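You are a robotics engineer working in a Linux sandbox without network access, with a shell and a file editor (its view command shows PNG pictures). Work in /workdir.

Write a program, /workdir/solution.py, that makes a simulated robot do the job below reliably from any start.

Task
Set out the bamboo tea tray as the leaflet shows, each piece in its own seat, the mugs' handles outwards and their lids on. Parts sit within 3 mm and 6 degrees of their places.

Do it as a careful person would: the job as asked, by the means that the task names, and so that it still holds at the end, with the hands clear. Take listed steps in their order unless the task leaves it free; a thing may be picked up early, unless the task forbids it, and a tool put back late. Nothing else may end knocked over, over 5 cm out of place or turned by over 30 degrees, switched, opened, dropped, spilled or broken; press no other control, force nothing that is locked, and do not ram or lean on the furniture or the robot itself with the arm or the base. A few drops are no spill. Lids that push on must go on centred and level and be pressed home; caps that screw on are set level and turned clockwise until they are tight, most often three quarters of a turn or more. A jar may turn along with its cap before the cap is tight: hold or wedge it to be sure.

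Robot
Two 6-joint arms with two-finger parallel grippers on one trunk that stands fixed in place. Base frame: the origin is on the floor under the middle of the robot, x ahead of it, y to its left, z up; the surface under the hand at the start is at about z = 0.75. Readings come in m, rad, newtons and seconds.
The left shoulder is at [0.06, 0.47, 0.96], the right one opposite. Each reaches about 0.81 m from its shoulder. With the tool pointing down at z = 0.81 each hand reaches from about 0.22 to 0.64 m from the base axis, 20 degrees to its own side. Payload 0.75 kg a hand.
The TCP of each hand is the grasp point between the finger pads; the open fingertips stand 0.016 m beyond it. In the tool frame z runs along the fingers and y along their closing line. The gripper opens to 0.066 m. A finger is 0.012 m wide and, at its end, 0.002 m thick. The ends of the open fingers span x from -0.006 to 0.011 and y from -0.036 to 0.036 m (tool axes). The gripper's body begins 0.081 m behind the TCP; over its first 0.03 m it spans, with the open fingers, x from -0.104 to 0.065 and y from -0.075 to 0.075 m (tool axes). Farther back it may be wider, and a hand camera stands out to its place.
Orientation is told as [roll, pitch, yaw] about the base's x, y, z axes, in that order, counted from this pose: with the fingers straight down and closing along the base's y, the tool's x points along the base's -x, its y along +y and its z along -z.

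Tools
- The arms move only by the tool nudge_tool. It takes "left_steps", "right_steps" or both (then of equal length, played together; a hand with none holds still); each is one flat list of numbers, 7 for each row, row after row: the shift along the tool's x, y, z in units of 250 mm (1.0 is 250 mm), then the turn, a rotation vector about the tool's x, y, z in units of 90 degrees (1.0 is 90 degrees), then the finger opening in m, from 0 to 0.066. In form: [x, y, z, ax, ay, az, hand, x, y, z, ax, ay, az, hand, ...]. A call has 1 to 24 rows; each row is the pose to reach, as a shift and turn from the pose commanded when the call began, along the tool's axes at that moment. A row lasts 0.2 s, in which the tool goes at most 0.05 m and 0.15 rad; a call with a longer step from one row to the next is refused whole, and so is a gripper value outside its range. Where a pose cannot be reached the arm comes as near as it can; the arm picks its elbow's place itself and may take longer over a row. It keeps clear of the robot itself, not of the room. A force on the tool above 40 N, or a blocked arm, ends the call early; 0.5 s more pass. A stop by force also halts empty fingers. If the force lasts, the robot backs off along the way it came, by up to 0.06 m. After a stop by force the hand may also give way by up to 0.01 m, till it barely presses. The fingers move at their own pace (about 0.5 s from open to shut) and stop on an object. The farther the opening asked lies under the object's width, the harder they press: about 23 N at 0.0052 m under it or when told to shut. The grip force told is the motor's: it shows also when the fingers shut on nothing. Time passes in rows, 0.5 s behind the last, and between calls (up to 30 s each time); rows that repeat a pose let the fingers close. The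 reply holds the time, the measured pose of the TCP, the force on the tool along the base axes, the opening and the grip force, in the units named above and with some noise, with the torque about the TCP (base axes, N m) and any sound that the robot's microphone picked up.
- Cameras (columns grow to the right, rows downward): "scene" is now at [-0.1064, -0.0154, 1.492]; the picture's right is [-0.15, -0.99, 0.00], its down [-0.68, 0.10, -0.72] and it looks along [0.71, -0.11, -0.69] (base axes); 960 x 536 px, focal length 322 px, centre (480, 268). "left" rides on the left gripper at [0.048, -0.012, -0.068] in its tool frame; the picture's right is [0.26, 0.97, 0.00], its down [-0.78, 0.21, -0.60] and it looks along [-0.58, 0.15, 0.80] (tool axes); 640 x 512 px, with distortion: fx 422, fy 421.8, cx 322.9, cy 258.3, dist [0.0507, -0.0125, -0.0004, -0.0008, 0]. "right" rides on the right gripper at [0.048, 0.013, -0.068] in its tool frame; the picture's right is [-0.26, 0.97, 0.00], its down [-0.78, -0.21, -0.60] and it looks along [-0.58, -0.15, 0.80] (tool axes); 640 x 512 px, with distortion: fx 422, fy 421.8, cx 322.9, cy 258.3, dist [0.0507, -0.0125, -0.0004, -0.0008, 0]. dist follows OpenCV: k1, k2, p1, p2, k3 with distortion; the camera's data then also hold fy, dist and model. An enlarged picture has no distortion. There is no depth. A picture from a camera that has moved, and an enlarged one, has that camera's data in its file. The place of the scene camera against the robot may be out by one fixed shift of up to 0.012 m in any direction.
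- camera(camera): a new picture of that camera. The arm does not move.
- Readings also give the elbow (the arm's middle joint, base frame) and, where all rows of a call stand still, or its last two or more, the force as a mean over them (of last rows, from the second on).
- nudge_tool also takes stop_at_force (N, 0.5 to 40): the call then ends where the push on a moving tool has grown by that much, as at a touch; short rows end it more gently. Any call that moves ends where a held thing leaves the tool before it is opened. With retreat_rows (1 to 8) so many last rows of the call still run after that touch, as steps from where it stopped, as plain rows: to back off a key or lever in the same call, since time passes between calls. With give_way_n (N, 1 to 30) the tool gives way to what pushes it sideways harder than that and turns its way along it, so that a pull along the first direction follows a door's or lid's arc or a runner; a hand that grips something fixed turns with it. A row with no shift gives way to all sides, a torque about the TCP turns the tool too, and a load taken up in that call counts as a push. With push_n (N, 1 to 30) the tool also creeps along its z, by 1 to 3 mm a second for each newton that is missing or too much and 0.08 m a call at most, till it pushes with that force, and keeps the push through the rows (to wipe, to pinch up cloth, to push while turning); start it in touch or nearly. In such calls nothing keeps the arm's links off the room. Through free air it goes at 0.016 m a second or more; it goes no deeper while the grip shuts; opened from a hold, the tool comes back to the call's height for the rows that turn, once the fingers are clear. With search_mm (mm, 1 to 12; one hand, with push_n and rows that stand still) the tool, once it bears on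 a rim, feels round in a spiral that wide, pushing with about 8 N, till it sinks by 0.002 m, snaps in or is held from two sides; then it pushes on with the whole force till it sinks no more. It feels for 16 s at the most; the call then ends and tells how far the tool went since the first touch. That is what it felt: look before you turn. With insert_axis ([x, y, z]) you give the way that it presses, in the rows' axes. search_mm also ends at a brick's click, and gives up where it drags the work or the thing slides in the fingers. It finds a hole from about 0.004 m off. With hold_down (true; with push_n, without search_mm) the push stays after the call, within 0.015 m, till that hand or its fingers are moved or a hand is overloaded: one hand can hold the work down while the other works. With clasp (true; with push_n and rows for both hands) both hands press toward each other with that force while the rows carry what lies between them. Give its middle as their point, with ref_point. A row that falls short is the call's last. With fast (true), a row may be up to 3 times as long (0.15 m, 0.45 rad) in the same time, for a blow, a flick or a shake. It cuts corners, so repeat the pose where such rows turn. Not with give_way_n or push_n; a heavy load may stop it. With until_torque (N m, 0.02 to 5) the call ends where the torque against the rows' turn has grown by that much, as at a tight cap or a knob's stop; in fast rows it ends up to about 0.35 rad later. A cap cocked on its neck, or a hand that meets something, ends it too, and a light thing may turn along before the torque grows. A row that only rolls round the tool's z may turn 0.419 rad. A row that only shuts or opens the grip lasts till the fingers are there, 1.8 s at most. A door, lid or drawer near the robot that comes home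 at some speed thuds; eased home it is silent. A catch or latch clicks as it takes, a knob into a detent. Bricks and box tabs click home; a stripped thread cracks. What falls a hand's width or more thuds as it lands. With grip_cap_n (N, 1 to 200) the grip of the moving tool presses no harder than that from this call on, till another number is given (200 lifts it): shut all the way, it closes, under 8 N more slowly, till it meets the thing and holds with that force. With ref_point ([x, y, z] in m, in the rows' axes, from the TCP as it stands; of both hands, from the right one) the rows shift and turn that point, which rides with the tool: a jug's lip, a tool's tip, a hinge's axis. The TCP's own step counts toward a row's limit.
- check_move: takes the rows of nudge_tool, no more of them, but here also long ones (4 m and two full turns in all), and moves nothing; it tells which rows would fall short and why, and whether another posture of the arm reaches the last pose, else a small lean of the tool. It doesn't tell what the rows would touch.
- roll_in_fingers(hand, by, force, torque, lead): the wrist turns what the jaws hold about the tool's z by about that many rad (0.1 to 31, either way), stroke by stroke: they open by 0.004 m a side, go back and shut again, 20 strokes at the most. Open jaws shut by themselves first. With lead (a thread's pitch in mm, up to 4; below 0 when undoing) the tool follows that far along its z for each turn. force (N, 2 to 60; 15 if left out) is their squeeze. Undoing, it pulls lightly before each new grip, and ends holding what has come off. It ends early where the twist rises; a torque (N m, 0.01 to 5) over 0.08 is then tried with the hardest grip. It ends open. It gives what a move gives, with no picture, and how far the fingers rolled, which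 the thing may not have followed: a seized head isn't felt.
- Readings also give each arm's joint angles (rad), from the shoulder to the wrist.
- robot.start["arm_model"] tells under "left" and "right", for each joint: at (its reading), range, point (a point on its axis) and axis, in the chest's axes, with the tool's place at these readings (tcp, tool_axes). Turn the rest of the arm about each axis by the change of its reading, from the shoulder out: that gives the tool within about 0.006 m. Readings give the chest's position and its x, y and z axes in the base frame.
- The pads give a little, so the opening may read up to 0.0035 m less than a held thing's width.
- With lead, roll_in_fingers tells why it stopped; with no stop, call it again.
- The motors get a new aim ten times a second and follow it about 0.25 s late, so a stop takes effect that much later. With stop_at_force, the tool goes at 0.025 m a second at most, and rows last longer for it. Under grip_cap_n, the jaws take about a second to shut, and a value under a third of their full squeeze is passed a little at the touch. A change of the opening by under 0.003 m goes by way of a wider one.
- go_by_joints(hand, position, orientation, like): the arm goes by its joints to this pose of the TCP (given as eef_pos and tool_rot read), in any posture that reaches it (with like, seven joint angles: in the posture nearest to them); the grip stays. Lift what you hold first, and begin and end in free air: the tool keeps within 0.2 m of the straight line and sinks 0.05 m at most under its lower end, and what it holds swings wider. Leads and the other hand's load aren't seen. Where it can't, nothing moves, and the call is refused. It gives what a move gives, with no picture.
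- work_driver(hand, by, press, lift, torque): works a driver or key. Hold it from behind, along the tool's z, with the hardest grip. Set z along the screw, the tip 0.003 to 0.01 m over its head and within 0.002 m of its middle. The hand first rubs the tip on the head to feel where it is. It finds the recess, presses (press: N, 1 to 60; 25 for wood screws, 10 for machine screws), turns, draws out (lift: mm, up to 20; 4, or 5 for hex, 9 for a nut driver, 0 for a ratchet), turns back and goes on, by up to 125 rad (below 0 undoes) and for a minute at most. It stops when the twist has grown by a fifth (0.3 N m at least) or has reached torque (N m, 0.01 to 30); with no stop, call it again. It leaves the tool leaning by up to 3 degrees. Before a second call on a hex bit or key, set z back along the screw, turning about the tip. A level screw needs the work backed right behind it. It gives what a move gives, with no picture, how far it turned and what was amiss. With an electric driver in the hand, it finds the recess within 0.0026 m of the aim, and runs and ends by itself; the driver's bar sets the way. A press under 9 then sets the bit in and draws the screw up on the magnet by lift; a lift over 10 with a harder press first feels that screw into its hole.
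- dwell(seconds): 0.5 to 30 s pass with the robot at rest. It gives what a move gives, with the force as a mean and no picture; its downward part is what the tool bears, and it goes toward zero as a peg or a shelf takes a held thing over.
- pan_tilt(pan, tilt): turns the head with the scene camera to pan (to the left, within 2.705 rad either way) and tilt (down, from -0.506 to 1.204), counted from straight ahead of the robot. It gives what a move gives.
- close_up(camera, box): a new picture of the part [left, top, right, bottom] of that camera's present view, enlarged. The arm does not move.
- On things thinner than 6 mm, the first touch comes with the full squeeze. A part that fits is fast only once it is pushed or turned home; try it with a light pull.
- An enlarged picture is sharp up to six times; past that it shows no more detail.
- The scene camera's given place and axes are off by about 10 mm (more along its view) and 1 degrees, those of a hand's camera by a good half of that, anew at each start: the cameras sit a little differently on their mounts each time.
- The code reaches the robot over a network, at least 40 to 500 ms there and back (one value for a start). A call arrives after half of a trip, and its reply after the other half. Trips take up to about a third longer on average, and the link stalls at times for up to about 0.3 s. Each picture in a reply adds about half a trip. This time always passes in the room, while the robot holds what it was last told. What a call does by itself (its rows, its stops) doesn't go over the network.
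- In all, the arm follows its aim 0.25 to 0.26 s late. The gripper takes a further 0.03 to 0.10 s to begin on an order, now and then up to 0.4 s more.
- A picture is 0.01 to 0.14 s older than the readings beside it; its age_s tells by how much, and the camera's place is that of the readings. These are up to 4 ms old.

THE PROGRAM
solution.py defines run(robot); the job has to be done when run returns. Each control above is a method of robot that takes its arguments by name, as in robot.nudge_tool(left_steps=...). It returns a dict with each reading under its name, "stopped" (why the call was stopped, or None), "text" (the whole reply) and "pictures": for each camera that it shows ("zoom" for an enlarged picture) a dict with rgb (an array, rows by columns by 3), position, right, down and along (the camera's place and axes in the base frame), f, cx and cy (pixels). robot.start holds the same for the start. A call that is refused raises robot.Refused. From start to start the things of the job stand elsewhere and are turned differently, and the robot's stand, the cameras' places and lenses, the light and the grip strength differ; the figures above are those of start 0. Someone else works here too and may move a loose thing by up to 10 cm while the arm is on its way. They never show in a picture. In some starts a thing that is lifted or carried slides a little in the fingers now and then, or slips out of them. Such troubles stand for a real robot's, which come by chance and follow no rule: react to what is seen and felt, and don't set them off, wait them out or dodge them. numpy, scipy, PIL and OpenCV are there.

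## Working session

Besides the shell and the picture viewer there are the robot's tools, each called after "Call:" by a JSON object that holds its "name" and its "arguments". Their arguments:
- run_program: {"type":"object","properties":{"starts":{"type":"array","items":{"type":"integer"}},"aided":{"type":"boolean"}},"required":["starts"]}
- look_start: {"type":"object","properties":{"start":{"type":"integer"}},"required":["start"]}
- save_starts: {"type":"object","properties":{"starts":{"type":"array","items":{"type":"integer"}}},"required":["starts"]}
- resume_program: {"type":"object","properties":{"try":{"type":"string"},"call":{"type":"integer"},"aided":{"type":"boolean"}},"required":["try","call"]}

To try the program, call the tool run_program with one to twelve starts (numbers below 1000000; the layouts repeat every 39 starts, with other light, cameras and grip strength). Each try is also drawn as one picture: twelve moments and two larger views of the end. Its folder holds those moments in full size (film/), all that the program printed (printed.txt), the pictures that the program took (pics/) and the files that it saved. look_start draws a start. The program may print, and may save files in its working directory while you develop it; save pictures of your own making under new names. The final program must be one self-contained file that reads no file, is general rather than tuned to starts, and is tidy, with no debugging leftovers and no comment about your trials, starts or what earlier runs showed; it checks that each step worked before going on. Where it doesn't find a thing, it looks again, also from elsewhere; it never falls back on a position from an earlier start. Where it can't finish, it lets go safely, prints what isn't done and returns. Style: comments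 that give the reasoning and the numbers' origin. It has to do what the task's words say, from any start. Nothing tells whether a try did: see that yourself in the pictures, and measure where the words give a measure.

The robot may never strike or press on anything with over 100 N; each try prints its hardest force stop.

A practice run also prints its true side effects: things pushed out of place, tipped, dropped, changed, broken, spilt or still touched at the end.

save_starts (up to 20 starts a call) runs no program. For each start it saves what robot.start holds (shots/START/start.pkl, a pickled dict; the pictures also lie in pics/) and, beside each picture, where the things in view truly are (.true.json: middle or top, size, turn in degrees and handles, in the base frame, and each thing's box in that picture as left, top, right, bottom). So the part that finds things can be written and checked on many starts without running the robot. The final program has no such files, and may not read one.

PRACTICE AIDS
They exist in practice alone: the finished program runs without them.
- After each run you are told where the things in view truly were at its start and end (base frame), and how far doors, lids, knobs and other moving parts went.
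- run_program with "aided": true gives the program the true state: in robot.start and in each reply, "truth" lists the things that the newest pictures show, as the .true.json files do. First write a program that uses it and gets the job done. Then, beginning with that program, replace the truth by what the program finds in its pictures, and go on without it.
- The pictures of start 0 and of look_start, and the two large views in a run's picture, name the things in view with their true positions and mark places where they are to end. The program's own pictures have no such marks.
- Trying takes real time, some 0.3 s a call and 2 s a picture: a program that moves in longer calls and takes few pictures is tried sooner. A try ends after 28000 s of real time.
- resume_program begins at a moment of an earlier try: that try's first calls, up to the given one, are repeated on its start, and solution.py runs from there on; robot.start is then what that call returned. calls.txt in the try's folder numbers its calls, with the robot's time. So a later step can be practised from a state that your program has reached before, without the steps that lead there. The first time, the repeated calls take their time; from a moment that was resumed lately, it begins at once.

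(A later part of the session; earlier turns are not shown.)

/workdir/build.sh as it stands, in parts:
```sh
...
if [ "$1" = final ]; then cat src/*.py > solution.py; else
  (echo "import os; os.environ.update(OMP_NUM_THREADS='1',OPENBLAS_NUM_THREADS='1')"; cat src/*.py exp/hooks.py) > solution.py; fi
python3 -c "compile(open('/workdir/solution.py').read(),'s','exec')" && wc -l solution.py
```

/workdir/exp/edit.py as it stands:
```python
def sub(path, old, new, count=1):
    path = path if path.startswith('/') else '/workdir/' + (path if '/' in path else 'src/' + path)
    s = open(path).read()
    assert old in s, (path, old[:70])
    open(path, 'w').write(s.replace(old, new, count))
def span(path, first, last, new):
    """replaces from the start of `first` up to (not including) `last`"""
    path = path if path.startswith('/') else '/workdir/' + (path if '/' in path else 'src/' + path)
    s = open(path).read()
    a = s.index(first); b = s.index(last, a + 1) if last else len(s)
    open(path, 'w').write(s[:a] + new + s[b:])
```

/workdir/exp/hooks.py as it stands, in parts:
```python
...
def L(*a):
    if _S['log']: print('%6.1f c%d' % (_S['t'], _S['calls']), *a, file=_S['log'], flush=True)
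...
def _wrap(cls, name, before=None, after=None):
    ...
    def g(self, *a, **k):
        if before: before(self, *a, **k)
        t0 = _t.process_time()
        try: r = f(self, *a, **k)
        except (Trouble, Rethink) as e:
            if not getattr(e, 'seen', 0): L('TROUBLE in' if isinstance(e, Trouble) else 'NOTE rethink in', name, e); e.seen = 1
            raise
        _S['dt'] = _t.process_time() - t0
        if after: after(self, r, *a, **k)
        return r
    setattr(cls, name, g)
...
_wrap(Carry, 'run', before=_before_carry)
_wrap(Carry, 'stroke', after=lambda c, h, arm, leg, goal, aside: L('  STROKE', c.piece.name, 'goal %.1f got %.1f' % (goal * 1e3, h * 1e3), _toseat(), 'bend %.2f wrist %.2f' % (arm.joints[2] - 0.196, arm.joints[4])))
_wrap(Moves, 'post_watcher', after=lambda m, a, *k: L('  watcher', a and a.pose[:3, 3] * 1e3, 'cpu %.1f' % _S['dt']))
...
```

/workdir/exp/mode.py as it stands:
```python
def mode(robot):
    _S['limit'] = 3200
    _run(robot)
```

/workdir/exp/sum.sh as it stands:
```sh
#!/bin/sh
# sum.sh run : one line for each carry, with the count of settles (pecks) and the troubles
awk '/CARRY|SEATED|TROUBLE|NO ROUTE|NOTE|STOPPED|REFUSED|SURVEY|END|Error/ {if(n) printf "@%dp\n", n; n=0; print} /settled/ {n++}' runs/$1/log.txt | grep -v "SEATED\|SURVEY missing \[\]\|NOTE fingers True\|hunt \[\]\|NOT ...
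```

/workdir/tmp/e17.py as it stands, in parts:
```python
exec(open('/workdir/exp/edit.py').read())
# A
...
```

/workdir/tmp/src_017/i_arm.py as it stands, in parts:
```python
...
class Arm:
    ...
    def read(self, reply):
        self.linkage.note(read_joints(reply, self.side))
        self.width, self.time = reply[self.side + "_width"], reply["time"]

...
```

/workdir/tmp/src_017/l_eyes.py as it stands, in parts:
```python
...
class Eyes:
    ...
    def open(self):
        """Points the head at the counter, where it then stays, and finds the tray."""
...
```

Call:
{"name": "run_program", "arguments": {"starts": [2,3,6,7,8,10,12,13,15,16,17,19], "aided": true}}

```text
start 2: the program ran to its end; ended at 1698 s after 869 calls; force stops 0; side effects: tt infuser1 is still touched; picture: runs/017_start2/film.png
truly, at the start (base frame, m): bamboo tea tray middle [0.44, -0.045, 0.77], turned -90.0 degrees; infuser mug middle [0.552, 0.428, 0.793], turned -165.0 degrees; tea infuser middle [0.436, 0.192, 0.79], turned 170.0 degrees; wooden mug lid middle [0.274, 0.374, 0.772], turned 15.0 degrees; tray spoon middle [0.355, 0.272, 0.771], turned -90.0 degrees; infuser mug middle [0.548, 0.192, 0.801], turned 90.0 degrees; tea infuser middle [0.419, 0.434, 0.782], turned -5.0 degrees; wooden mug lid middle [0.325, 0.196, 0.772], turned -90.0 degrees; tray spoon middle [0.548, 0.339, 0.764], turned 98.0 degrees; tea organiser middle [0.54, -0.362, 0.778], turned -90.0 degrees; divider middle [0.385, -0.272, 0.784], turned -90.0 degrees; milk portion middle [0.238, -0.105, 0.763], turned 81.0 degrees; divider middle [0.385, -0.322, 0.784], turned -90.0 degrees; milk portion middle [0.294, -0.54, 0.763], turned -146.0 degrees; breakfast tea carton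 middle [0.465, -0.362, 0.79], turned -90.0 degrees; masala tea carton middle [0.465, -0.44, 0.79], turned -90.0 degrees
truly, at the end (base frame, m): bamboo tea tray middle [0.44, -0.045, 0.77], turned -90.0 degrees; infuser mug middle [0.378, 0.068, 0.801], turned 93.0 degrees; tea infuser middle [0.436, 0.192, 0.79], turned 170.0 degrees; wooden mug lid middle [0.274, 0.374, 0.772], turned 15.0 degrees; tray spoon middle [0.39, -0.02, 0.767], turned -90.0 degrees; infuser mug middle [0.378, -0.157, 0.801], turned -90.0 degrees; tea infuser middle [0.377, -0.141, 0.823], turned 55.0 degrees; wooden mug lid middle [0.325, 0.196, 0.772], turned -90.0 degrees; tray spoon middle [0.39, -0.069, 0.767], turned -90.0 degrees; tea organiser middle [0.516, -0.048, 0.776], turned 90.0 degrees; divider middle [0.516, -0.073, 0.786], turned 90.0 degrees; milk portion middle [0.531, -0.173, 0.769], turned -129.0 degrees; divider middle [0.516, -0.023, 0.786], turned 90.0 degrees; milk portion middle [0.473, -0.173, 0.769], turned -72.0 degrees; breakfast tea carton middle [0.516, 0.002, 0.792], turned 89.0 degrees; masala tea carton middle [0.516, -0.046, 0.792], turned 90.0 degrees
TypeError: <lambda>() missing 1 required positional argument: 'aside'

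start 3: the program ran to its end; ended at 1941 s after 985 calls; force stops 0; side effects: none; picture: runs/017_start3/film.png
truly, at the start (base frame, m): bamboo tea tray middle [0.49, -0.095, 0.77], turned -90.0 degrees; infuser mug middle [0.621, 0.321, 0.801], turned 75.0 degrees; tea infuser middle [0.484, 0.404, 0.782], turned 86.0 degrees; wooden mug lid middle [0.3, 0.329, 0.769], turned 13.0 degrees; tray spoon middle [0.305, 0.065, 0.756], turned -159.0 degrees; infuser mug middle [0.596, 0.146, 0.801], turned 0.0 degrees; tea infuser middle [0.358, 0.184, 0.79], turned 79.0 degrees; wooden mug lid middle [0.405, 0.286, 0.772], turned -68.0 degrees; tray spoon middle [0.5, 0.26, 0.768], turned -176.0 degrees; tea organiser middle [0.59, -0.412, 0.778], turned -90.0 degrees; divider middle [0.435, -0.322, 0.784], turned -90.0 degrees; milk portion middle [0.341, -0.592, 0.763], turned -120.0 degrees; divider middle [0.435, -0.372, 0.784], turned -90.0 degrees; milk portion middle [0.435, -0.5, 0.771], turned -90.0 degrees; breakfast tea carton middle [0.666, -0.185, 0.782], turned 56.0 degrees; masala tea carton middle [0.515, -0.49, 0.79], turned -90.0 degrees
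truly, at the end (base frame, m): bamboo tea tray middle [0.45, -0.099, 0.77], turned -91.0 degrees; infuser mug middle [0.387, -0.211, 0.801], turned -90.0 degrees; tea infuser middle [0.387, 0.0, 0.823], turned -112.0 degrees; wooden mug lid middle [0.387, -0.196, 0.863], turned 117.0 degrees; tray spoon middle [0.402, -0.074, 0.767], turned -90.0 degrees; infuser mug middle [0.388, 0.014, 0.801], turned 89.0 degrees; tea infuser middle [0.387, -0.196, 0.823], turned -176.0 degrees; wooden mug lid middle [0.387, 0.001, 0.863], turned 35.0 degrees; tray spoon middle [0.4, -0.123, 0.767], turned -90.0 degrees; tea organiser middle [0.525, -0.103, 0.776], turned 89.0 degrees; divider middle [0.526, -0.078, 0.786], turned 89.0 degrees; milk portion middle [0.481, -0.227, 0.769], turned -62.0 degrees; divider middle [0.525, -0.128, 0.786], turned 89.0 degrees; milk portion middle [0.539, -0.228, 0.769], turned -44.0 degrees; breakfast tea carton middle [0.526, -0.054, 0.792], turned 89.0 degrees; masala tea carton middle [0.527, -0.102, 0.792], turned 89.0 degrees

start 6: the program ran to its end; ended at 2310 s after 1020 calls; force stops 0; side effects: tt mug0 is still touched; picture: runs/017_start6/film.png
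truly, at the start (base frame, m): bamboo tea tray middle [0.49, 0.105, 0.77], turned -90.0 degrees; infuser mug middle [0.549, 0.452, 0.801], turned -97.0 degrees; tea infuser middle [0.556, 0.584, 0.782], turned -179.0 degrees; wooden mug lid middle [0.322, 0.502, 0.772], turned -128.0 degrees; tray spoon middle [0.465, 0.539, 0.761], turned -173.0 degrees; infuser mug middle [0.596, 0.346, 0.801], turned 0.0 degrees; tea infuser middle [0.477, 0.346, 0.79], turned -90.0 degrees; wooden mug lid middle [0.316, 0.16, 0.764], turned -7.0 degrees; tray spoon middle [0.681, 0.362, 0.756], turned -175.0 degrees; tea organiser middle [0.59, -0.212, 0.778], turned -90.0 degrees; divider middle [0.435, -0.122, 0.784], turned -90.0 degrees; milk portion middle [0.325, -0.395, 0.763], turned -94.0 degrees; divider middle [0.435, -0.172, 0.784], turned -90.0 degrees; milk portion middle [0.435, -0.3, 0.771], turned -90.0 degrees; breakfast tea carton middle [0.515, -0.212, 0.79], turned -90.0 degrees; masala tea carton middle [0.515, -0.29, 0.79], turned -90.0 degrees
truly, at the end (base frame, m): bamboo tea tray middle [0.452, 0.108, 0.77], turned -90.0 degrees; infuser mug middle [0.39, -0.003, 0.801], turned -90.0 degrees; tea infuser middle [0.556, 0.584, 0.782], turned -179.0 degrees; wooden mug lid middle [0.322, 0.502, 0.772], turned -128.0 degrees; tray spoon middle [0.403, 0.132, 0.767], turned -90.0 degrees; infuser mug middle [0.363, 0.33, 0.801], turned -153.0 degrees; tea infuser middle [0.477, 0.346, 0.79], turned -90.0 degrees; wooden mug lid middle [0.303, 0.161, 0.764], turned -9.0 degrees; tray spoon middle [0.403, 0.085, 0.767], turned -90.0 degrees; tea organiser middle [0.527, 0.103, 0.776], turned -90.0 degrees; divider middle [0.527, 0.078, 0.786], turned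 90.0 degrees; milk portion middle [0.484, -0.019, 0.769], turned 71.0 degrees; divider middle [0.528, 0.128, 0.786], turned -90.0 degrees; milk portion middle [0.542, -0.02, 0.769], turned 28.0 degrees; breakfast tea carton middle [0.527, 0.151, 0.792], turned 90.0 degrees; masala tea carton middle [0.526, 0.102, 0.792], turned 90.0 degrees
TypeError: <lambda>() missing 1 required positional argument: 'aside'

start 7: the program ran to its end; ended at 3207 s after 1547 calls; force stops 0; side effects: tt mug1 broken; mug was pushed out of place; mug is still touched; picture: runs/017_start7/film.png
truly, at the start (base frame, m): bamboo tea tray middle [0.54, 0.005, 0.77], turned -90.0 degrees; infuser mug middle [0.651, 0.457, 0.795], turned -111.0 degrees; tea infuser middle [0.534, 0.521, 0.782], turned 76.0 degrees; wooden mug lid middle [0.373, 0.413, 0.772], turned -69.0 degrees; tray spoon middle [0.455, 0.322, 0.771], turned -90.0 degrees; infuser mug middle [0.646, 0.246, 0.801], turned 0.0 degrees; tea infuser middle [0.527, 0.246, 0.79], turned -90.0 degrees; wooden mug lid middle [0.374, 0.254, 0.772], turned -52.0 degrees; tray spoon middle [0.685, 0.333, 0.76], turned -110.0 degrees; tea organiser middle [0.64, -0.312, 0.778], turned -90.0 degrees; divider middle [0.485, -0.222, 0.784], turned -90.0 degrees; milk portion middle [0.485, -0.33, 0.771], turned -90.0 degrees; divider middle [0.485, -0.272, 0.784], turned -90.0 degrees; milk portion middle [0.373, -0.469, 0.763], turned -48.0 degrees; breakfast tea carton middle [0.371, -0.061, 0.782], turned 163.0 degrees; masala tea carton middle [0.565, -0.39, 0.79], turned -90.0 degrees
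truly, at the end (base frame, m): bamboo tea tray middle [0.502, 0.012, 0.77], turned -90.0 degrees; infuser mug middle [0.439, -0.101, 0.801], turned -90.0 degrees; tea infuser middle [0.437, -0.083, 0.823], turned -111.0 degrees; wooden mug lid middle [0.524, -0.325, 0.772], turned 69.0 degrees; tray spoon middle [0.45, 0.035, 0.767], turned -91.0 degrees; tea infuser middle [0.527, 0.246, 0.79], turned -90.0 degrees; wooden mug lid middle [0.374, 0.254, 0.772], turned -52.0 degrees; tray spoon middle [0.685, 0.333, 0.76], turned -110.0 degrees; tea organiser middle [0.576, 0.007, 0.776], turned -90.0 degrees; divider middle [0.576, -0.018, 0.786], turned -90.0 degrees; milk portion middle [0.533, -0.116, 0.769], turned 135.0 degrees; divider middle [0.576, 0.032, 0.786], turned -90.0 degrees; milk portion middle [0.591, -0.116, 0.769], turned 149.0 degrees; breakfast tea carton middle [0.575, 0.056, 0.792], turned -90.0 degrees; masala tea carton middle [0.575, 0.008, 0.792], turned 90.0 degrees; mint tea carton middle [0.575, -0.044, 0.792], turned -91.0 degrees
SystemError: time limit

start 8: the program ran to its end; ended at 1484 s after 821 calls; force stops 0; side effects: tt spoon1 is still touched; picture: runs/017_start8/film.png
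truly, at the start (base frame, m): bamboo tea tray middle [0.44, -0.045, 0.77], turned -90.0 degrees; infuser mug middle [0.59, 0.471, 0.793], turned 151.0 degrees; tea infuser middle [0.427, 0.348, 0.79], turned -90.0 degrees; wooden mug lid middle [0.388, 0.471, 0.764], turned -76.0 degrees; tray spoon middle [0.247, 0.309, 0.756], turned 172.0 degrees; infuser mug middle [0.599, 0.223, 0.801], turned -2.0 degrees; tea infuser middle [0.427, 0.196, 0.79], turned -90.0 degrees; wooden mug lid middle [0.34, 0.272, 0.772], turned 136.0 degrees; tray spoon middle [0.578, 0.34, 0.762], turned 81.0 degrees; tea organiser middle [0.54, -0.362, 0.778], turned -90.0 degrees; divider middle [0.385, -0.272, 0.784], turned -90.0 degrees; milk portion middle [0.267, -0.091, 0.763], turned -12.0 degrees; divider middle [0.385, -0.322, 0.784], turned -90.0 degrees; milk portion middle [0.385, -0.45, 0.771], turned -90.0 degrees; breakfast tea carton middle [0.622, -0.137, 0.782], turned 77.0 degrees; masala tea carton middle [0.274, -0.521, 0.782], turned -148.0 degrees
truly, at the end (base frame, m): bamboo tea tray middle [0.44, -0.045, 0.77], turned -90.0 degrees; infuser mug middle [0.59, 0.471, 0.793], turned 151.0 degrees; tea infuser middle [0.427, 0.348, 0.79], turned -90.0 degrees; wooden mug lid middle [0.388, 0.471, 0.764], turned -76.0 degrees; tray spoon middle [0.247, 0.309, 0.756], turned 172.0 degrees; infuser mug middle [0.599, 0.223, 0.801], turned -2.0 degrees; tea infuser middle [0.427, 0.196, 0.79], turned -90.0 degrees; wooden mug lid middle [0.34, 0.272, 0.772], turned 136.0 degrees; tray spoon middle [0.392, -0.02, 0.767], turned -90.0 degrees; tea organiser middle [0.516, -0.05, 0.776], turned 90.0 degrees; divider middle [0.516, -0.025, 0.786], turned 90.0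 degrees; milk portion middle [0.472, -0.174, 0.769], turned 3.0 degrees; divider middle [0.516, -0.075, 0.786], turned 90.0 degrees; milk portion middle [0.53, -0.174, 0.769], turned 74.0 degrees; breakfast tea carton middle [0.515, -0.001, 0.792], turned 90.0 degrees; masala tea carton middle [0.517, -0.052, 0.792], turned 90.0 degrees
TypeError: <lambda>() missing 1 required positional argument: 'aside'

start 10: the program ran to its end; ended at 1155 s after 507 calls; force stops 0; side effects: tt caddy is still touched; tt divider0 is still touched; picture: runs/017_start10/film.png
truly, at the start (base frame, m): bamboo tea tray middle [0.44, 0.105, 0.77], turned -90.0 degrees; infuser mug middle [0.546, 0.498, 0.801], turned 0.0 degrees; tea infuser middle [0.429, 0.535, 0.79], turned -105.0 degrees; wooden mug lid middle [0.325, 0.498, 0.772], turned -90.0 degrees; tray spoon middle [0.311, 0.326, 0.763], turned -79.0 degrees; infuser mug middle [0.62, 0.331, 0.799], turned -172.0 degrees; tea infuser middle [0.472, 0.331, 0.79], turned 87.0 degrees; wooden mug lid middle [0.553, 0.603, 0.764], turned -72.0 degrees; tray spoon middle [0.263, 0.5, 0.761], turned -4.0 degrees; tea organiser middle [0.54, -0.212, 0.778], turned -90.0 degrees; divider middle [0.385, -0.122, 0.784], turned -90.0 degrees; milk portion middle [0.259, 0.024, 0.763], turned -137.0 degrees; divider middle [0.385, -0.172, 0.784], turned -90.0 degrees; milk portion middle [0.303, -0.376, 0.763], turned 167.0 degrees; breakfast tea carton middle [0.465, -0.212, 0.79], turned -90.0 degrees; masala tea carton middle [0.465, -0.29, 0.79], turned -90.0 degrees
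truly, at the end (base frame, m): bamboo tea tray middle [0.44, 0.105, 0.77], turned -90.0 degrees; infuser mug middle [0.546, 0.498, 0.801], turned 0.0 degrees; tea infuser middle [0.429, 0.535, 0.79], turned -105.0 degrees; wooden mug lid middle [0.325, 0.498, 0.772], turned -90.0 degrees; tray spoon middle [0.311, 0.326, 0.763], turned -79.0 degrees; infuser mug middle [0.62, 0.331, 0.799], turned -172.0 degrees; tea infuser middle [0.472, 0.331, 0.79], turned 87.0 degrees; wooden mug lid middle [0.553, 0.603, 0.764], turned -72.0 degrees; tray spoon middle [0.263, 0.5, 0.761], turned -4.0 degrees; tea organiser middle [0.515, 0.101, 0.776], turned 90.0 degrees; divider middle [0.515, 0.075, 0.804], turned -90.0 degrees; milk portion middle [0.259, 0.024, 0.763], turned -137.0 degrees; divider middle [0.514, 0.126, 0.786], turned -90.0 degrees; milk portion middle [0.303, -0.376, 0.763], turned 167.0 degrees; breakfast tea carton middle [0.465, -0.212, 0.79], turned -90.0 degrees; masala tea carton middle [0.465, -0.29, 0.79], turned -90.0 degrees
TypeError: <lambda>() missing 1 required positional argument: 'aside'

start 12: the program ran to its end; ended at 1766 s after 1014 calls; force stops 0; side effects: none; picture: runs/017_start12/film.png
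truly, at the start (base frame, m): bamboo tea tray middle [0.44, 0.155, 0.77], turned -90.0 degrees; infuser mug middle [0.494, 0.507, 0.801], turned -25.0 degrees; tea infuser middle [0.297, 0.58, 0.79], turned 117.0 degrees; wooden mug lid middle [0.515, 0.683, 0.764], turned -151.0 degrees; tray spoon middle [0.355, 0.472, 0.771], turned -90.0 degrees; infuser mug middle [0.599, 0.385, 0.801], turned 0.0 degrees; tea infuser middle [0.427, 0.396, 0.79], turned -90.0 degrees; wooden mug lid middle [0.325, 0.396, 0.772], turned -90.0 degrees; tray spoon middle [0.25, 0.303, 0.756], turned 13.0 degrees; tea organiser middle [0.54, -0.162, 0.778], turned -90.0 degrees; divider middle [0.385, -0.072, 0.784], turned -90.0 degrees; milk portion middle [0.385, -0.18, 0.771], turned -90.0 degrees; divider middle [0.385, -0.122, 0.784], turned -90.0 degrees; milk portion middle [0.257, -0.336, 0.763], turned 81.0 degrees; breakfast tea carton middle [0.26, -0.009, 0.782], turned 59.0 degrees; masala tea carton middle [0.465, -0.24, 0.79], turned -90.0 degrees
truly, at the end (base frame, m): bamboo tea tray middle [0.44, 0.155, 0.77], turned -90.0 degrees; infuser mug middle [0.376, 0.042, 0.801], turned -90.0 degrees; tea infuser middle [0.376, 0.253, 0.823], turned 30.0 degrees; wooden mug lid middle [0.376, 0.058, 0.863], turned 134.0 degrees; tray spoon middle [0.389, 0.18, 0.767], turned -90.0 degrees; infuser mug middle [0.377, 0.269, 0.801], turned 90.0 degrees; tea infuser middle [0.376, 0.059, 0.823], turned -119.0 degrees; wooden mug lid middle [0.376, 0.252, 0.863], turned -105.0 degrees; tray spoon middle [0.389, 0.133, 0.767], turned -90.0 degrees; tea organiser middle [0.514, 0.151, 0.776], turned -90.0 degrees; divider middle [0.514, 0.176, 0.786], turned -90.0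 degrees; milk portion middle [0.53, 0.027, 0.769], turned 88.0 degrees; divider middle [0.514, 0.125, 0.786], turned -90.0 degrees; milk portion middle [0.471, 0.027, 0.769], turned -159.0 degrees; breakfast tea carton middle [0.514, 0.2, 0.792], turned 90.0 degrees; masala tea carton middle [0.515, 0.151, 0.792], turned 91.0 degrees

start 13: the program ran to its end; ended at 460 s after 246 calls; force stops 0; side effects: tt stick1 is still touched; picture: runs/017_start13/film.png
truly, at the start (base frame, m): bamboo tea tray middle [0.49, -0.095, 0.77], turned -90.0 degrees; infuser mug middle [0.579, 0.334, 0.801], turned 165.0 degrees; tea infuser middle [0.356, 0.381, 0.782], turned -159.0 degrees; wooden mug lid middle [0.311, 0.091, 0.769], turned 174.0 degrees; tray spoon middle [0.313, -0.041, 0.756], turned -17.0 degrees; infuser mug middle [0.693, 0.146, 0.793], turned 99.0 degrees; tea infuser middle [0.483, 0.145, 0.79], turned -90.0 degrees; wooden mug lid middle [0.34, 0.185, 0.772], turned 88.0 degrees; tray spoon middle [0.57, 0.222, 0.771], turned -90.0 degrees; tea organiser middle [0.59, -0.412, 0.778], turned -90.0 degrees; divider middle [0.435, -0.322, 0.784], turned -90.0 degrees; milk portion middle [0.294, -0.594, 0.763], turned -83.0 degrees; divider middle [0.435, -0.372, 0.784], turned -90.0 degrees; milk portion middle [0.435, -0.5, 0.771], turned -90.0 degrees; breakfast tea carton middle [0.515, -0.412, 0.79], turned -90.0 degrees; masala tea carton middle [0.515, -0.49, 0.79], turned -90.0 degrees
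truly, at the end (base frame, m): bamboo tea tray middle [0.456, -0.102, 0.77], turned -91.0 degrees; infuser mug middle [0.579, 0.334, 0.801], turned 165.0 degrees; tea infuser middle [0.356, 0.381, 0.782], turned -159.0 degrees; wooden mug lid middle [0.311, 0.091, 0.769], turned 174.0 degrees; tray spoon middle [0.312, -0.041, 0.756], turned -16.0 degrees; infuser mug middle [0.693, 0.146, 0.793], turned 99.0 degrees; tea infuser middle [0.483, 0.145, 0.79], turned -90.0 degrees; wooden mug lid middle [0.34, 0.185, 0.772], turned 88.0 degrees; tray spoon middle [0.57, 0.222, 0.771], turned -90.0 degrees; tea organiser middle [0.531, -0.108, 0.776], turned 89.0 degrees; breakfast tea carton middle [0.515, -0.412, 0.79], turned -90.0 degrees; masala tea carton middle [0.515, -0.49, 0.79], turned -90.0 degrees; mint tea carton middle [0.684, -0.24, 0.782], turned -47.0 degrees; coffee stick middle [0.552, 0.004, 0.808], turned 139.0 degrees; coffee stick middle [0.552, 0.042, 0.81], turned 150.0 degrees; sugar stick middle [0.355, -0.337, 0.8], turned -90.0 degrees
TypeError: <lambda>() missing 1 required positional argument: 'aside'

start 15: the program ran to its end; ended at 1442 s after 867 calls; force stops 0; side effects: tt lid0 is still touched; picture: runs/017_start15/film.png
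truly, at the start (base frame, m): bamboo tea tray middle [0.44, -0.045, 0.77], turned -90.0 degrees; infuser mug middle [0.58, 0.378, 0.801], turned 164.0 degrees; tea infuser middle [0.411, 0.378, 0.79], turned 8.0 degrees; wooden mug lid middle [0.259, 0.354, 0.771], turned -141.0 degrees; tray spoon middle [0.355, 0.272, 0.771], turned -90.0 degrees; infuser mug middle [0.643, 0.189, 0.793], turned -78.0 degrees; tea infuser middle [0.427, 0.196, 0.79], turned -90.0 degrees; wooden mug lid middle [0.271, -0.019, 0.764], turned -100.0 degrees; tray spoon middle [0.533, 0.24, 0.768], turned -30.0 degrees; tea organiser middle [0.54, -0.362, 0.778], turned -90.0 degrees; divider middle [0.385, -0.272, 0.784], turned -90.0 degrees; milk portion middle [0.385, -0.38, 0.771], turned -90.0 degrees; divider middle [0.385, -0.322, 0.784], turned -90.0 degrees; milk portion middle [0.295, -0.492, 0.767], turned 48.0 degrees; breakfast tea carton middle [0.465, -0.362, 0.79], turned -90.0 degrees; masala tea carton middle [0.269, -0.182, 0.782], turned 143.0 degrees
truly, at the end (base frame, m): bamboo tea tray middle [0.44, -0.045, 0.77], turned -90.0 degrees; infuser mug middle [0.378, 0.066, 0.801], turned 90.0 degrees; tea infuser middle [0.379, -0.139, 0.823], turned 172.0 degrees; wooden mug lid middle [0.381, -0.139, 0.863], turned -4.0 degrees; tray spoon middle [0.391, -0.021, 0.767], turned -90.0 degrees; infuser mug middle [0.378, -0.157, 0.801], turned -90.0 degrees; tea infuser middle [0.378, 0.05, 0.823], turned -120.0 degrees; wooden mug lid middle [0.271, -0.019, 0.764], turned -100.0 degrees; tray spoon middle [0.39, -0.069, 0.767], turned -90.0 degrees; tea organiser middle [0.515, -0.05, 0.776], turned 90.0 degrees; divider middle [0.515, -0.025, 0.786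], turned 89.0 degrees; milk portion middle [0.53, -0.173, 0.769], turned -75.0 degrees; divider middle [0.515, -0.075, 0.786], turned 89.0 degrees; milk portion middle [0.471, -0.173, 0.769], turned 137.0 degrees; breakfast tea carton middle [0.516, -0.001, 0.792], turned 90.0 degrees; masala tea carton middle [0.515, -0.05, 0.792], turned 91.0 degrees
TypeError: <lambda>() missing 1 required positional argument: 'aside'

start 16: the program ran to its end; ended at 2303 s after 1183 calls; force stops 0; side effects: none; picture: runs/017_start16/film.png
truly, at the start (base frame, m): bamboo tea tray middle [0.44, 0.055, 0.77], turned -90.0 degrees; infuser mug middle [0.537, 0.476, 0.801], turned -24.0 degrees; tea infuser middle [0.42, 0.53, 0.782], turned 164.0 degrees; wooden mug lid middle [0.291, 0.48, 0.772], turned -7.0 degrees; tray spoon middle [0.359, 0.365, 0.771], turned -89.0 degrees; infuser mug middle [0.638, 0.249, 0.796], turned -86.0 degrees; tea infuser middle [0.432, 0.29, 0.79], turned -89.0 degrees; wooden mug lid middle [0.264, 0.07, 0.764], turned 25.0 degrees; tray spoon middle [0.519, 0.367, 0.771], turned -89.0 degrees; tea organiser middle [0.54, -0.262, 0.778], turned -90.0 degrees; divider middle [0.385, -0.172, 0.784], turned -90.0 degrees; milk portion middle [0.385, -0.28, 0.771], turned -90.0 degrees; divider middle [0.385, -0.222, 0.784], turned -90.0 degrees; milk portion middle [0.298, -0.391, 0.767], turned 77.0 degrees; breakfast tea carton middle [0.465, -0.262, 0.79], turned -90.0 degrees; masala tea carton middle [0.465, -0.34, 0.79], turned -90.0 degrees
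truly, at the end (base frame, m): bamboo tea tray middle [0.44, 0.055, 0.77], turned -90.0 degrees; infuser mug middle [0.378, -0.058, 0.801], turned -90.0 degrees; tea infuser middle [0.378, -0.04, 0.823], turned -121.0 degrees; wooden mug lid middle [0.379, -0.04, 0.863], turned 66.0 degrees; tray spoon middle [0.39, 0.082, 0.767], turned -90.0 degrees; infuser mug middle [0.378, 0.169, 0.801], turned 88.0 degrees; tea infuser middle [0.376, 0.153, 0.823], turned -119.0 degrees; wooden mug lid middle [0.376, 0.152, 0.863], turned 158.0 degrees; tray spoon middle [0.391, 0.031, 0.767], turned -90.0 degrees; tea organiser middle [0.516, 0.051, 0.776], turned 90.0 degrees; divider middle [0.516, 0.077, 0.786], turned -90.0 degrees; milk portion middle [0.472, -0.072, 0.769], turned 169.0 degrees; divider middle [0.516, 0.027, 0.786], turned 90.0 degrees; milk portion middle [0.529, -0.073, 0.769], turned -164.0 degrees; breakfast tea carton middle [0.517, 0.1, 0.792], turned 90.0 degrees; masala tea carton middle [0.517, 0.051, 0.792], turned 89.0 degrees

start 17: the program ran to its end; ended at 638 s after 360 calls; force stops 0; side effects: tt milk1 is still touched; picture: runs/017_start17/film.png
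truly, at the start (base frame, m): bamboo tea tray middle [0.424, -0.057, 0.77], turned -88.0 degrees; infuser mug middle [0.532, 0.305, 0.801], turned -86.0 degrees; tea infuser middle [0.427, 0.348, 0.79], turned -90.0 degrees; wooden mug lid middle [0.297, 0.379, 0.772], turned 157.0 degrees; tray spoon middle [0.355, 0.272, 0.771], turned -90.0 degrees; infuser mug middle [0.547, 0.177, 0.801], turned -1.0 degrees; tea infuser middle [0.417, 0.178, 0.79], turned 34.0 degrees; wooden mug lid middle [0.269, 0.193, 0.772], turned -48.0 degrees; tray spoon middle [0.474, 0.427, 0.756], turned -107.0 degrees; tea organiser middle [0.54, -0.362, 0.778], turned -90.0 degrees; divider middle [0.385, -0.272, 0.784], turned -90.0 degrees; milk portion middle [0.252, -0.153, 0.763], turned -56.0 degrees; divider middle [0.385, -0.322, 0.784], turned -90.0 degrees; milk portion middle [0.385, -0.45, 0.771], turned -90.0 degrees; breakfast tea carton middle [0.268, -0.571, 0.782], turned 20.0 degrees; masala tea carton middle [0.465, -0.44, 0.79], turned -90.0 degrees
truly, at the end (base frame, m): bamboo tea tray middle [0.424, -0.057, 0.77], turned -88.0 degrees; infuser mug middle [0.532, 0.305, 0.801], turned -86.0 degrees; tea infuser middle [0.427, 0.348, 0.79], turned -90.0 degrees; wooden mug lid middle [0.297, 0.379, 0.772], turned 157.0 degrees; tray spoon middle [0.355, 0.272, 0.771], turned -90.0 degrees; infuser mug middle [0.547, 0.177, 0.801], turned -1.0 degrees; tea infuser middle [0.417, 0.178, 0.79], turned 34.0 degrees; wooden mug lid middle [0.269, 0.193, 0.772], turned -48.0 degrees; tray spoon middle [0.474, 0.427, 0.756], turned -107.0 degrees; tea organiser middle [0.499, -0.058, 0.776], turned 92.0 degrees; divider middle [0.498, -0.033, 0.786], turned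 91.0 degrees; milk portion middle [0.252, -0.153, 0.763], turned -56.0 degrees; divider middle [0.499, -0.083, 0.786], turned 91.0 degrees; milk portion middle [0.519, -0.182, 0.769], turned -32.0 degrees; breakfast tea carton middle [0.268, -0.571, 0.782], turned 20.0 degrees; masala tea carton middle [0.465, -0.44, 0.79], turned -90.0 degrees
TypeError: <lambda>() missing 1 required positional argument: 'aside'

start 19: the program ran to its end; ended at 1596 s after 948 calls; force stops 0; side effects: tt infuser0 is still touched; picture: runs/017_start19/film.png
truly, at the start (base frame, m): bamboo tea tray middle [0.49, -0.095, 0.77], turned -90.0 degrees; infuser mug middle [0.586, 0.347, 0.8], turned -133.0 degrees; tea infuser middle [0.477, 0.298, 0.79], turned -90.0 degrees; wooden mug lid middle [0.312, 0.36, 0.768], turned -161.0 degrees; tray spoon middle [0.405, 0.222, 0.771], turned -90.0 degrees; infuser mug middle [0.437, 0.443, 0.793], turned 149.0 degrees; tea infuser middle [0.477, 0.146, 0.79], turned -90.0 degrees; wooden mug lid middle [0.375, 0.146, 0.772], turned -90.0 degrees; tray spoon middle [0.589, 0.141, 0.764], turned -136.0 degrees; tea organiser middle [0.59, -0.412, 0.778], turned -90.0 degrees; divider middle [0.435, -0.322, 0.784], turned -90.0 degrees; milk portion middle [0.435, -0.43, 0.771], turned -90.0 degrees; divider middle [0.435, -0.372, 0.784], turned -90.0 degrees; milk portion middle [0.333, -0.584, 0.763], turned 13.0 degrees; breakfast tea carton middle [0.515, -0.412, 0.79], turned -90.0 degrees; masala tea carton middle [0.515, -0.49, 0.79], turned -90.0 degrees
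truly, at the end (base frame, m): bamboo tea tray middle [0.45, -0.101, 0.77], turned -91.0 degrees; infuser mug middle [0.386, -0.214, 0.801], turned -90.0 degrees; tea infuser middle [0.385, -0.2, 0.824], turned -80.0 degrees; wooden mug lid middle [0.312, 0.36, 0.768], turned -161.0 degrees; tray spoon middle [0.4, -0.077, 0.767], turned -91.0 degrees; infuser mug middle [0.388, 0.01, 0.801], turned 90.0 degrees; tea infuser middle [0.477, 0.146, 0.79], turned -90.0 degrees; tray spoon middle [0.401, -0.125, 0.767], turned -90.0 degrees; tea organiser middle [0.525, -0.105, 0.776], turned 89.0 degrees; divider middle [0.525, -0.08, 0.786], turned 89.0 degrees; milk portion middle [0.539, -0.229, 0.769], turned 59.0 degrees; divider middle [0.524, -0.13, 0.786], turned 89.0 degrees; milk portion middle [0.481, -0.229, 0.769], turned 72.0 degrees; breakfast tea carton middle [0.525, -0.055, 0.792], turned 89.0 degrees; masala tea carton middle [0.525, -0.104, 0.792], turned 88.0 degrees; mint tea carton middle [0.524, -0.154, 0.792], turned 88.0 degrees
TypeError: <lambda>() missing 1 required positional argument: 'aside'
```

```bash
cd /workdir && python3 - <<'EOF'
exec(open('/workdir/exp/edit.py').read())
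sub('exp/hooks.py', "lambda c, h, arm, leg, goal, aside:", "lambda c, h, arm, leg, goal, aside=0:")
sub('exp/hooks.py', "        if before: before(self, *a, **k)\n", "        try: before and before(self, *a, **k)\n        except Exception: L('HOOKFAIL', name, _tb.format_exc().splitlines()[-1])\n")
sub('exp/hooks.py', "        if after: after(self, r, *a, **k)\n", "        try: after and after(self, r, *a, **k)\n        except Exception: L('HOOKFAIL', name, _tb.format_exc().splitlines()[-1])\n")
EOF
awk 'NR%2==0{print $3}' tmp/mem.log | sort -n | tail -1; W=150 exp/sum.sh 017_start7
```

```text
2397

c72 tray [-35 4 0]
c72 tray [-35 4 0]
c72 tray [-35 4 0]
c72 organiser [639 -319 778] R3 w4 30>30 @2p
c121 coffee stick [403 -392 800] R5 w12 20>40 HAND L0 w12 30>50 @2p
c200 coffee stick [404 -291 800] R5 w12 20>40 HAND L0 w12 30>50 @2p
c275 sugar stick [403 -342 800] R3 w12 60>60 seat drop 8 @1p
c317 sugar stick [404 -242 800] R5 w12 50>40 HAND L0 w12 30>20 @2p
c389 divider [484 -278 783] tilt 1 R5 w4 20>40 HAND L0 w4 30>50 @3p
c481 divider [485 -228 784] R1 w4 50>50 @3p
c546 milk [369 -474 764] R0 w39 20>20 @1p
c580 milk [483 -336 771] tilt 1 R0 w39 10>10 @3p
c633 red carton [361 -67 782] L2 w43 40>40 seat drop 15 @4p
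c722 yellow carton [563 -397 790] R6 w27 10>10 relay [411 -16 766]
c744 yellow carton [410 -16 797] tilt 1 R3 w43 60>60 seat drop 22 @2p
c793 green carton [565 -241 790] R2 w27 40>40 @1p
c839 spoon [461 316 771] L1 w5 10>10 @2p
c893 plan NO ROUTE ['spoon']
c906 SURVEY missing ['spoon']
c906 hunt ['spoon']
c908 plan NO ROUTE ['spoon']
c908 clearing mug.7
c908 mug [651 238 800] L0 w5 20>20 relay [473 404 758]
c919 STOPPED stopped in row 8 (Lhand): the held thing Lthe tool; the commanded pose is now the measured one
c919 TROUBLE in move stopped in row 8 (Lhand): the held thing Lthe tool; the commanded pose is now the measured one (..1)
c928 clearing None.8 (..1)
c934 clearing None.7
c944 handle turned 37 True (..1)
c944 clearing None.8
c954 mug [658 450 794] tilt 4 L3 w5 34>30 @1p
c993 mug [627 221 800] tilt 37 L3 w6 21>50
c996 glance False ['spoon'].4
c996 TROUBLE in pick something has been moved
c1006 SURVEY missing ['spoon']
c1006 mug [613 228 788] tilt 42 L4 w6 30>50
c1010 TROUBLE in pick the mug is not where it was
c1017 plan NO ROUTE ['mug'] (..1)
c1062 mug [645 269 776] tilt 99 L9 w63 49>50
c1065 rethink in pick 
c1065 mug [639 266 782] tilt 102 L9 w63 42>60
c1070 handle turned 20 True
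c1070 rethink in pick 
c1070 mug [644 266 787] tilt 107 L10 w63 53>50
c1092 refind_held mug False
c1092 refind_held mug False
c1092 refind_held mug True
c1092 rethink in put_down 
c1092 new leg L7 w62 50>60 HAND R0 w6 66>40
c1098 refind_held mug False
c1098 refind_held mug False
c1098 TROUBLE in pass_over the mug is not in the Lhand as thought
c1106 refind_held mug False
c1106 refind_held mug False
c1106 set_down mug
c1116 plan NO ROUTE ['mug']
c1116 clearing None.0
c1122 mug [665 -496 811] tilt 2 R2 w6 32>30
c1126 rethink in pick 
c1126 infuser [541 514 782] L1 w56 40>40 @1p
c1170 lid [379 408 772] L0 w16 40>40 @1p
c1228 votes org+7 cof+3 cof+3 sug+5 sug+2 div+1 div+3 mil+6 mil+5 red+5 yel+7 gre+7 spo+5 spo+0 mug+5 mug+0 inf+3 inf+0 lid+4 lid+0 (..2)
c1234 clearing lid.7
c1234 lid [439 -90 864] tilt 1 R0 w16 1>0 relay [522 -331 758] (..1)
c1263 clearing None.6 (..1)
c1269 clearing None.8 (..1)
c1278 clearing None.2
c1287 mug [662 -493 807] tilt 3 R3 w6 43>40
c1291 rethink in pick 
c1291 mug [672 -491 803] tilt 1 R4 w6 51>50 @20p
c1535 TROUBLE in put_down the mug does not go into its seat
c1546 mug [435 114 849] tilt 1 R1 w6 52>53
 if _S['t'] > _S.get('limit', 1e9) or os.path.exists('/workdir/STOP'): raise SystemError('time limit')
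SystemError: time limit
c1548 END
```

View /workdir/runs/017_start7/film.png

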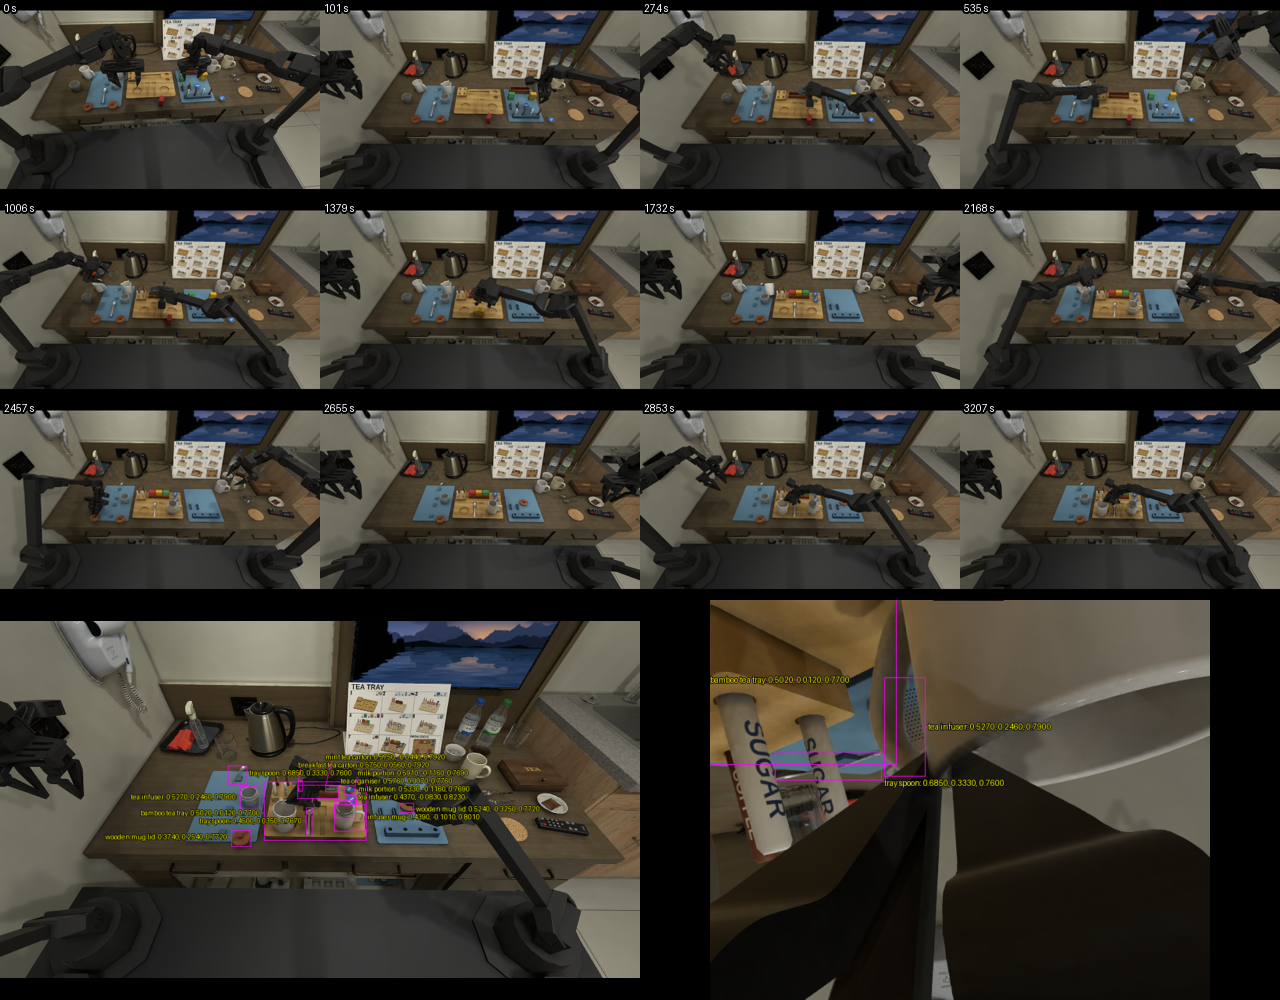

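```bash
cd /workdir && for k in 2 3 6 8 10 12 13 15 16 17 19; do echo "=== $k"; W=110 exp/sum.sh 017_start$k | grep -v "^c[0-9]* tray\|Error\|^ *$" | awk '{ if ($0 ~ /@[1-3]p$/ && $0 !~ /TROUBLE|STOP/) {n++; next} print }' ; done | cut -c1-140
```

```text
=== 2
c42 handle turned 171 True
c81 coffee stick [304 -439 800] tilt 1 R1 w12 49>50 @4p
c379 milk [292 -540 764] R0 w39 10>10
c385 rethink in pick 
c593 spoon [354 270 770] L1 w5 10>10
c612 rethink in put_down 
c612 new leg L3 w6 10>10 relay [339 9 765]
c656 spoon [388 -20 769] tilt 2 R0 w6 2>0
c661 rethink in pick 
c661 spoon [546 338 763] L3 w6 10>10 relay [293 -58 750]
c720 mug [547 191 800] L2 w5 0>0 relay [265 -42 750]
c869 END
=== 3
c611 plan NO ROUTE ['spoon']
c624 spoon [499 263 768] tilt 4 L3 w6 4>0 relay [350 6 766]
c680 mug [620 324 800] L3 w5 10>10 relay [371 49 766]
c985 votes org+7 cof+6 cof+6 sug+6 sug+6 div+1 div+1 mil+4 mil+5 red+6 yel+5 gre+4 spo+7 spo+7 mug+5 mug+4 inf
c985 END
=== 6
c9 SURVEY missing ['spoon']
c40 SURVEY missing ['spoon'] (..1)
c65 organiser [594 -209 778] R3 w42 20>20 relay [435 25 766]
c422 plan NO ROUTE ['divider'] (..1)
c531 milk [329 -394 764] R0 w39 30>30
c539 TROUBLE in pick the milk is not where it was (..1)
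c613 red carton [518 -210 790] R3 w27 0>0 relay [378 -36 766]
c681 yellow carton [519 -288 790] tilt 1 R2 w27 1>0 relay [383 -36 766]
c840 plan NO ROUTE ['spoon'] (..1)
c851 hunt ['spoon']
c891 plan NO ROUTE ['spoon']
c891 clearing mug.2
c891 mug [598 349 800] L0 w5 0>0 relay [378 340 758]
c920 spoon [637 400 778] tilt 149 L11 w7 15>40 HAND R0 w5 60>50 relay [395 36 766]
c924 TROUBLE in pick the spoon is not where it was
c932 spoon [683 365 755] L7 w7 22>20 relay [347 2 766]
c1020 END
=== 8
c9 SURVEY missing ['spoon']
c41 SURVEY missing ['spoon']
c41 organiser [535 -361 778] R0 w42 20>20 @4p
c173 coffee stick [299 -437 800] R2 w12 50>50 seat drop 8 @4p
c285 sugar stick [298 -387 800] R1 w12 40>40 seat drop 8 @7p
c681 plan NO ROUTE ['red carton'] (..1)
c739 spoon [570 340 761] tilt 4 L3 w6 6>10 relay [337 5 765]
c763 spoon [337 7 772] tilt 1 R0 w6 1>0
c784 rethink in put_down 
c784 new leg R3 w6 0>2 relay [371 -108 766]
c821 END
=== 10
c17 handle turned 8 True
c39 organiser [533 -211 778] R2 w42 10>10 relay [331 35 766]
c58 organiser [331 34 786] L0 w42 10>10 @4p
c327 plan NO ROUTE ['divider', 'divider']
c507 END
=== 12
c9 SURVEY missing ['divider']
c40 SURVEY missing ['divider']
c40 organiser [542 -164 778] R3 w42 20>20 relay [362 61 766]
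c60 organiser [362 62 786] L0 w42 0>0 @5p
c207 sugar stick [309 -87 800] L0 w12 20>20
c215 glance False ['lid'].3
c215 TROUBLE in pick something has been moved (..1)
c314 plan NO ROUTE ['divider', 'divider'] (..1)
c326 hunt ['divider', 'divider']
c469 milk [260 -337 764] tilt 1 R0 w39 40>40
c476 TROUBLE in pick the milk is not where it was
c602 yellow carton [469 -241 789] R2 w27 0>0 relay [286 3 750]
c1014 votes org+7 cof+2 cof+2 sug+3 sug+2 div+3 div+3 mil+4 mil+5 red+5 yel+7 gre+7 spo+6 spo+6 mug+4 mug+3 in
c1014 END
=== 13
c90 organiser [588 -415 777] R0 w42 20>20 @4p
c246 END
=== 15
c619 spoon [529 242 768] tilt 5 L3 w6 5>0 relay [365 24 766]
c867 END
=== 16
c9 SURVEY missing ['divider']
c40 SURVEY missing ['divider']
c40 organiser [530 -259 778] R3 w42 30>30 @8p
c447 plan NO ROUTE ['divider']
c597 red carton [456 -259 790] R2 w27 0>0 relay [266 8 750]
c770 spoon [349 367 771] L0 w6 0>0
c778 glance False ['infuser'].3
c778 TROUBLE in pick something has been moved
c964 plan NO ROUTE ['infuser']
c1085 plan NO ROUTE ['lid']
c1183 votes org+7 cof+3 cof+3 sug+4 sug+3 div+1 div+0 mil+5 mil+5 red+6 yel+5 gre+3 spo+6 spo+7 mug+2 mug+3 in
c1183 END
=== 17
c360 END
=== 19
c91 organiser [594 -414 777] R1 w42 10>10 @6p
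c322 sugar stick [498 46 810] tilt 1 L0 w12 19>20
c329 rethink in pick 
c329 divider [438 -324 784] R0 w4 20>20 @4p
c654 spoon [410 220 771] tilt 1 L2 w6 1>0 relay [353 -1 765]
c676 spoon [350 -3 774] tilt 2 R0 w6 2>0
c698 rethink in put_down 
c698 new leg R2 w6 1>0 relay [385 -127 765]
c741 spoon [593 138 763] L3 w6 20>20 relay [401 -35 765]
c802 mug [590 345 800] tilt 13 L4 w5 10>10 relay [368 45 765]
c948 END
```

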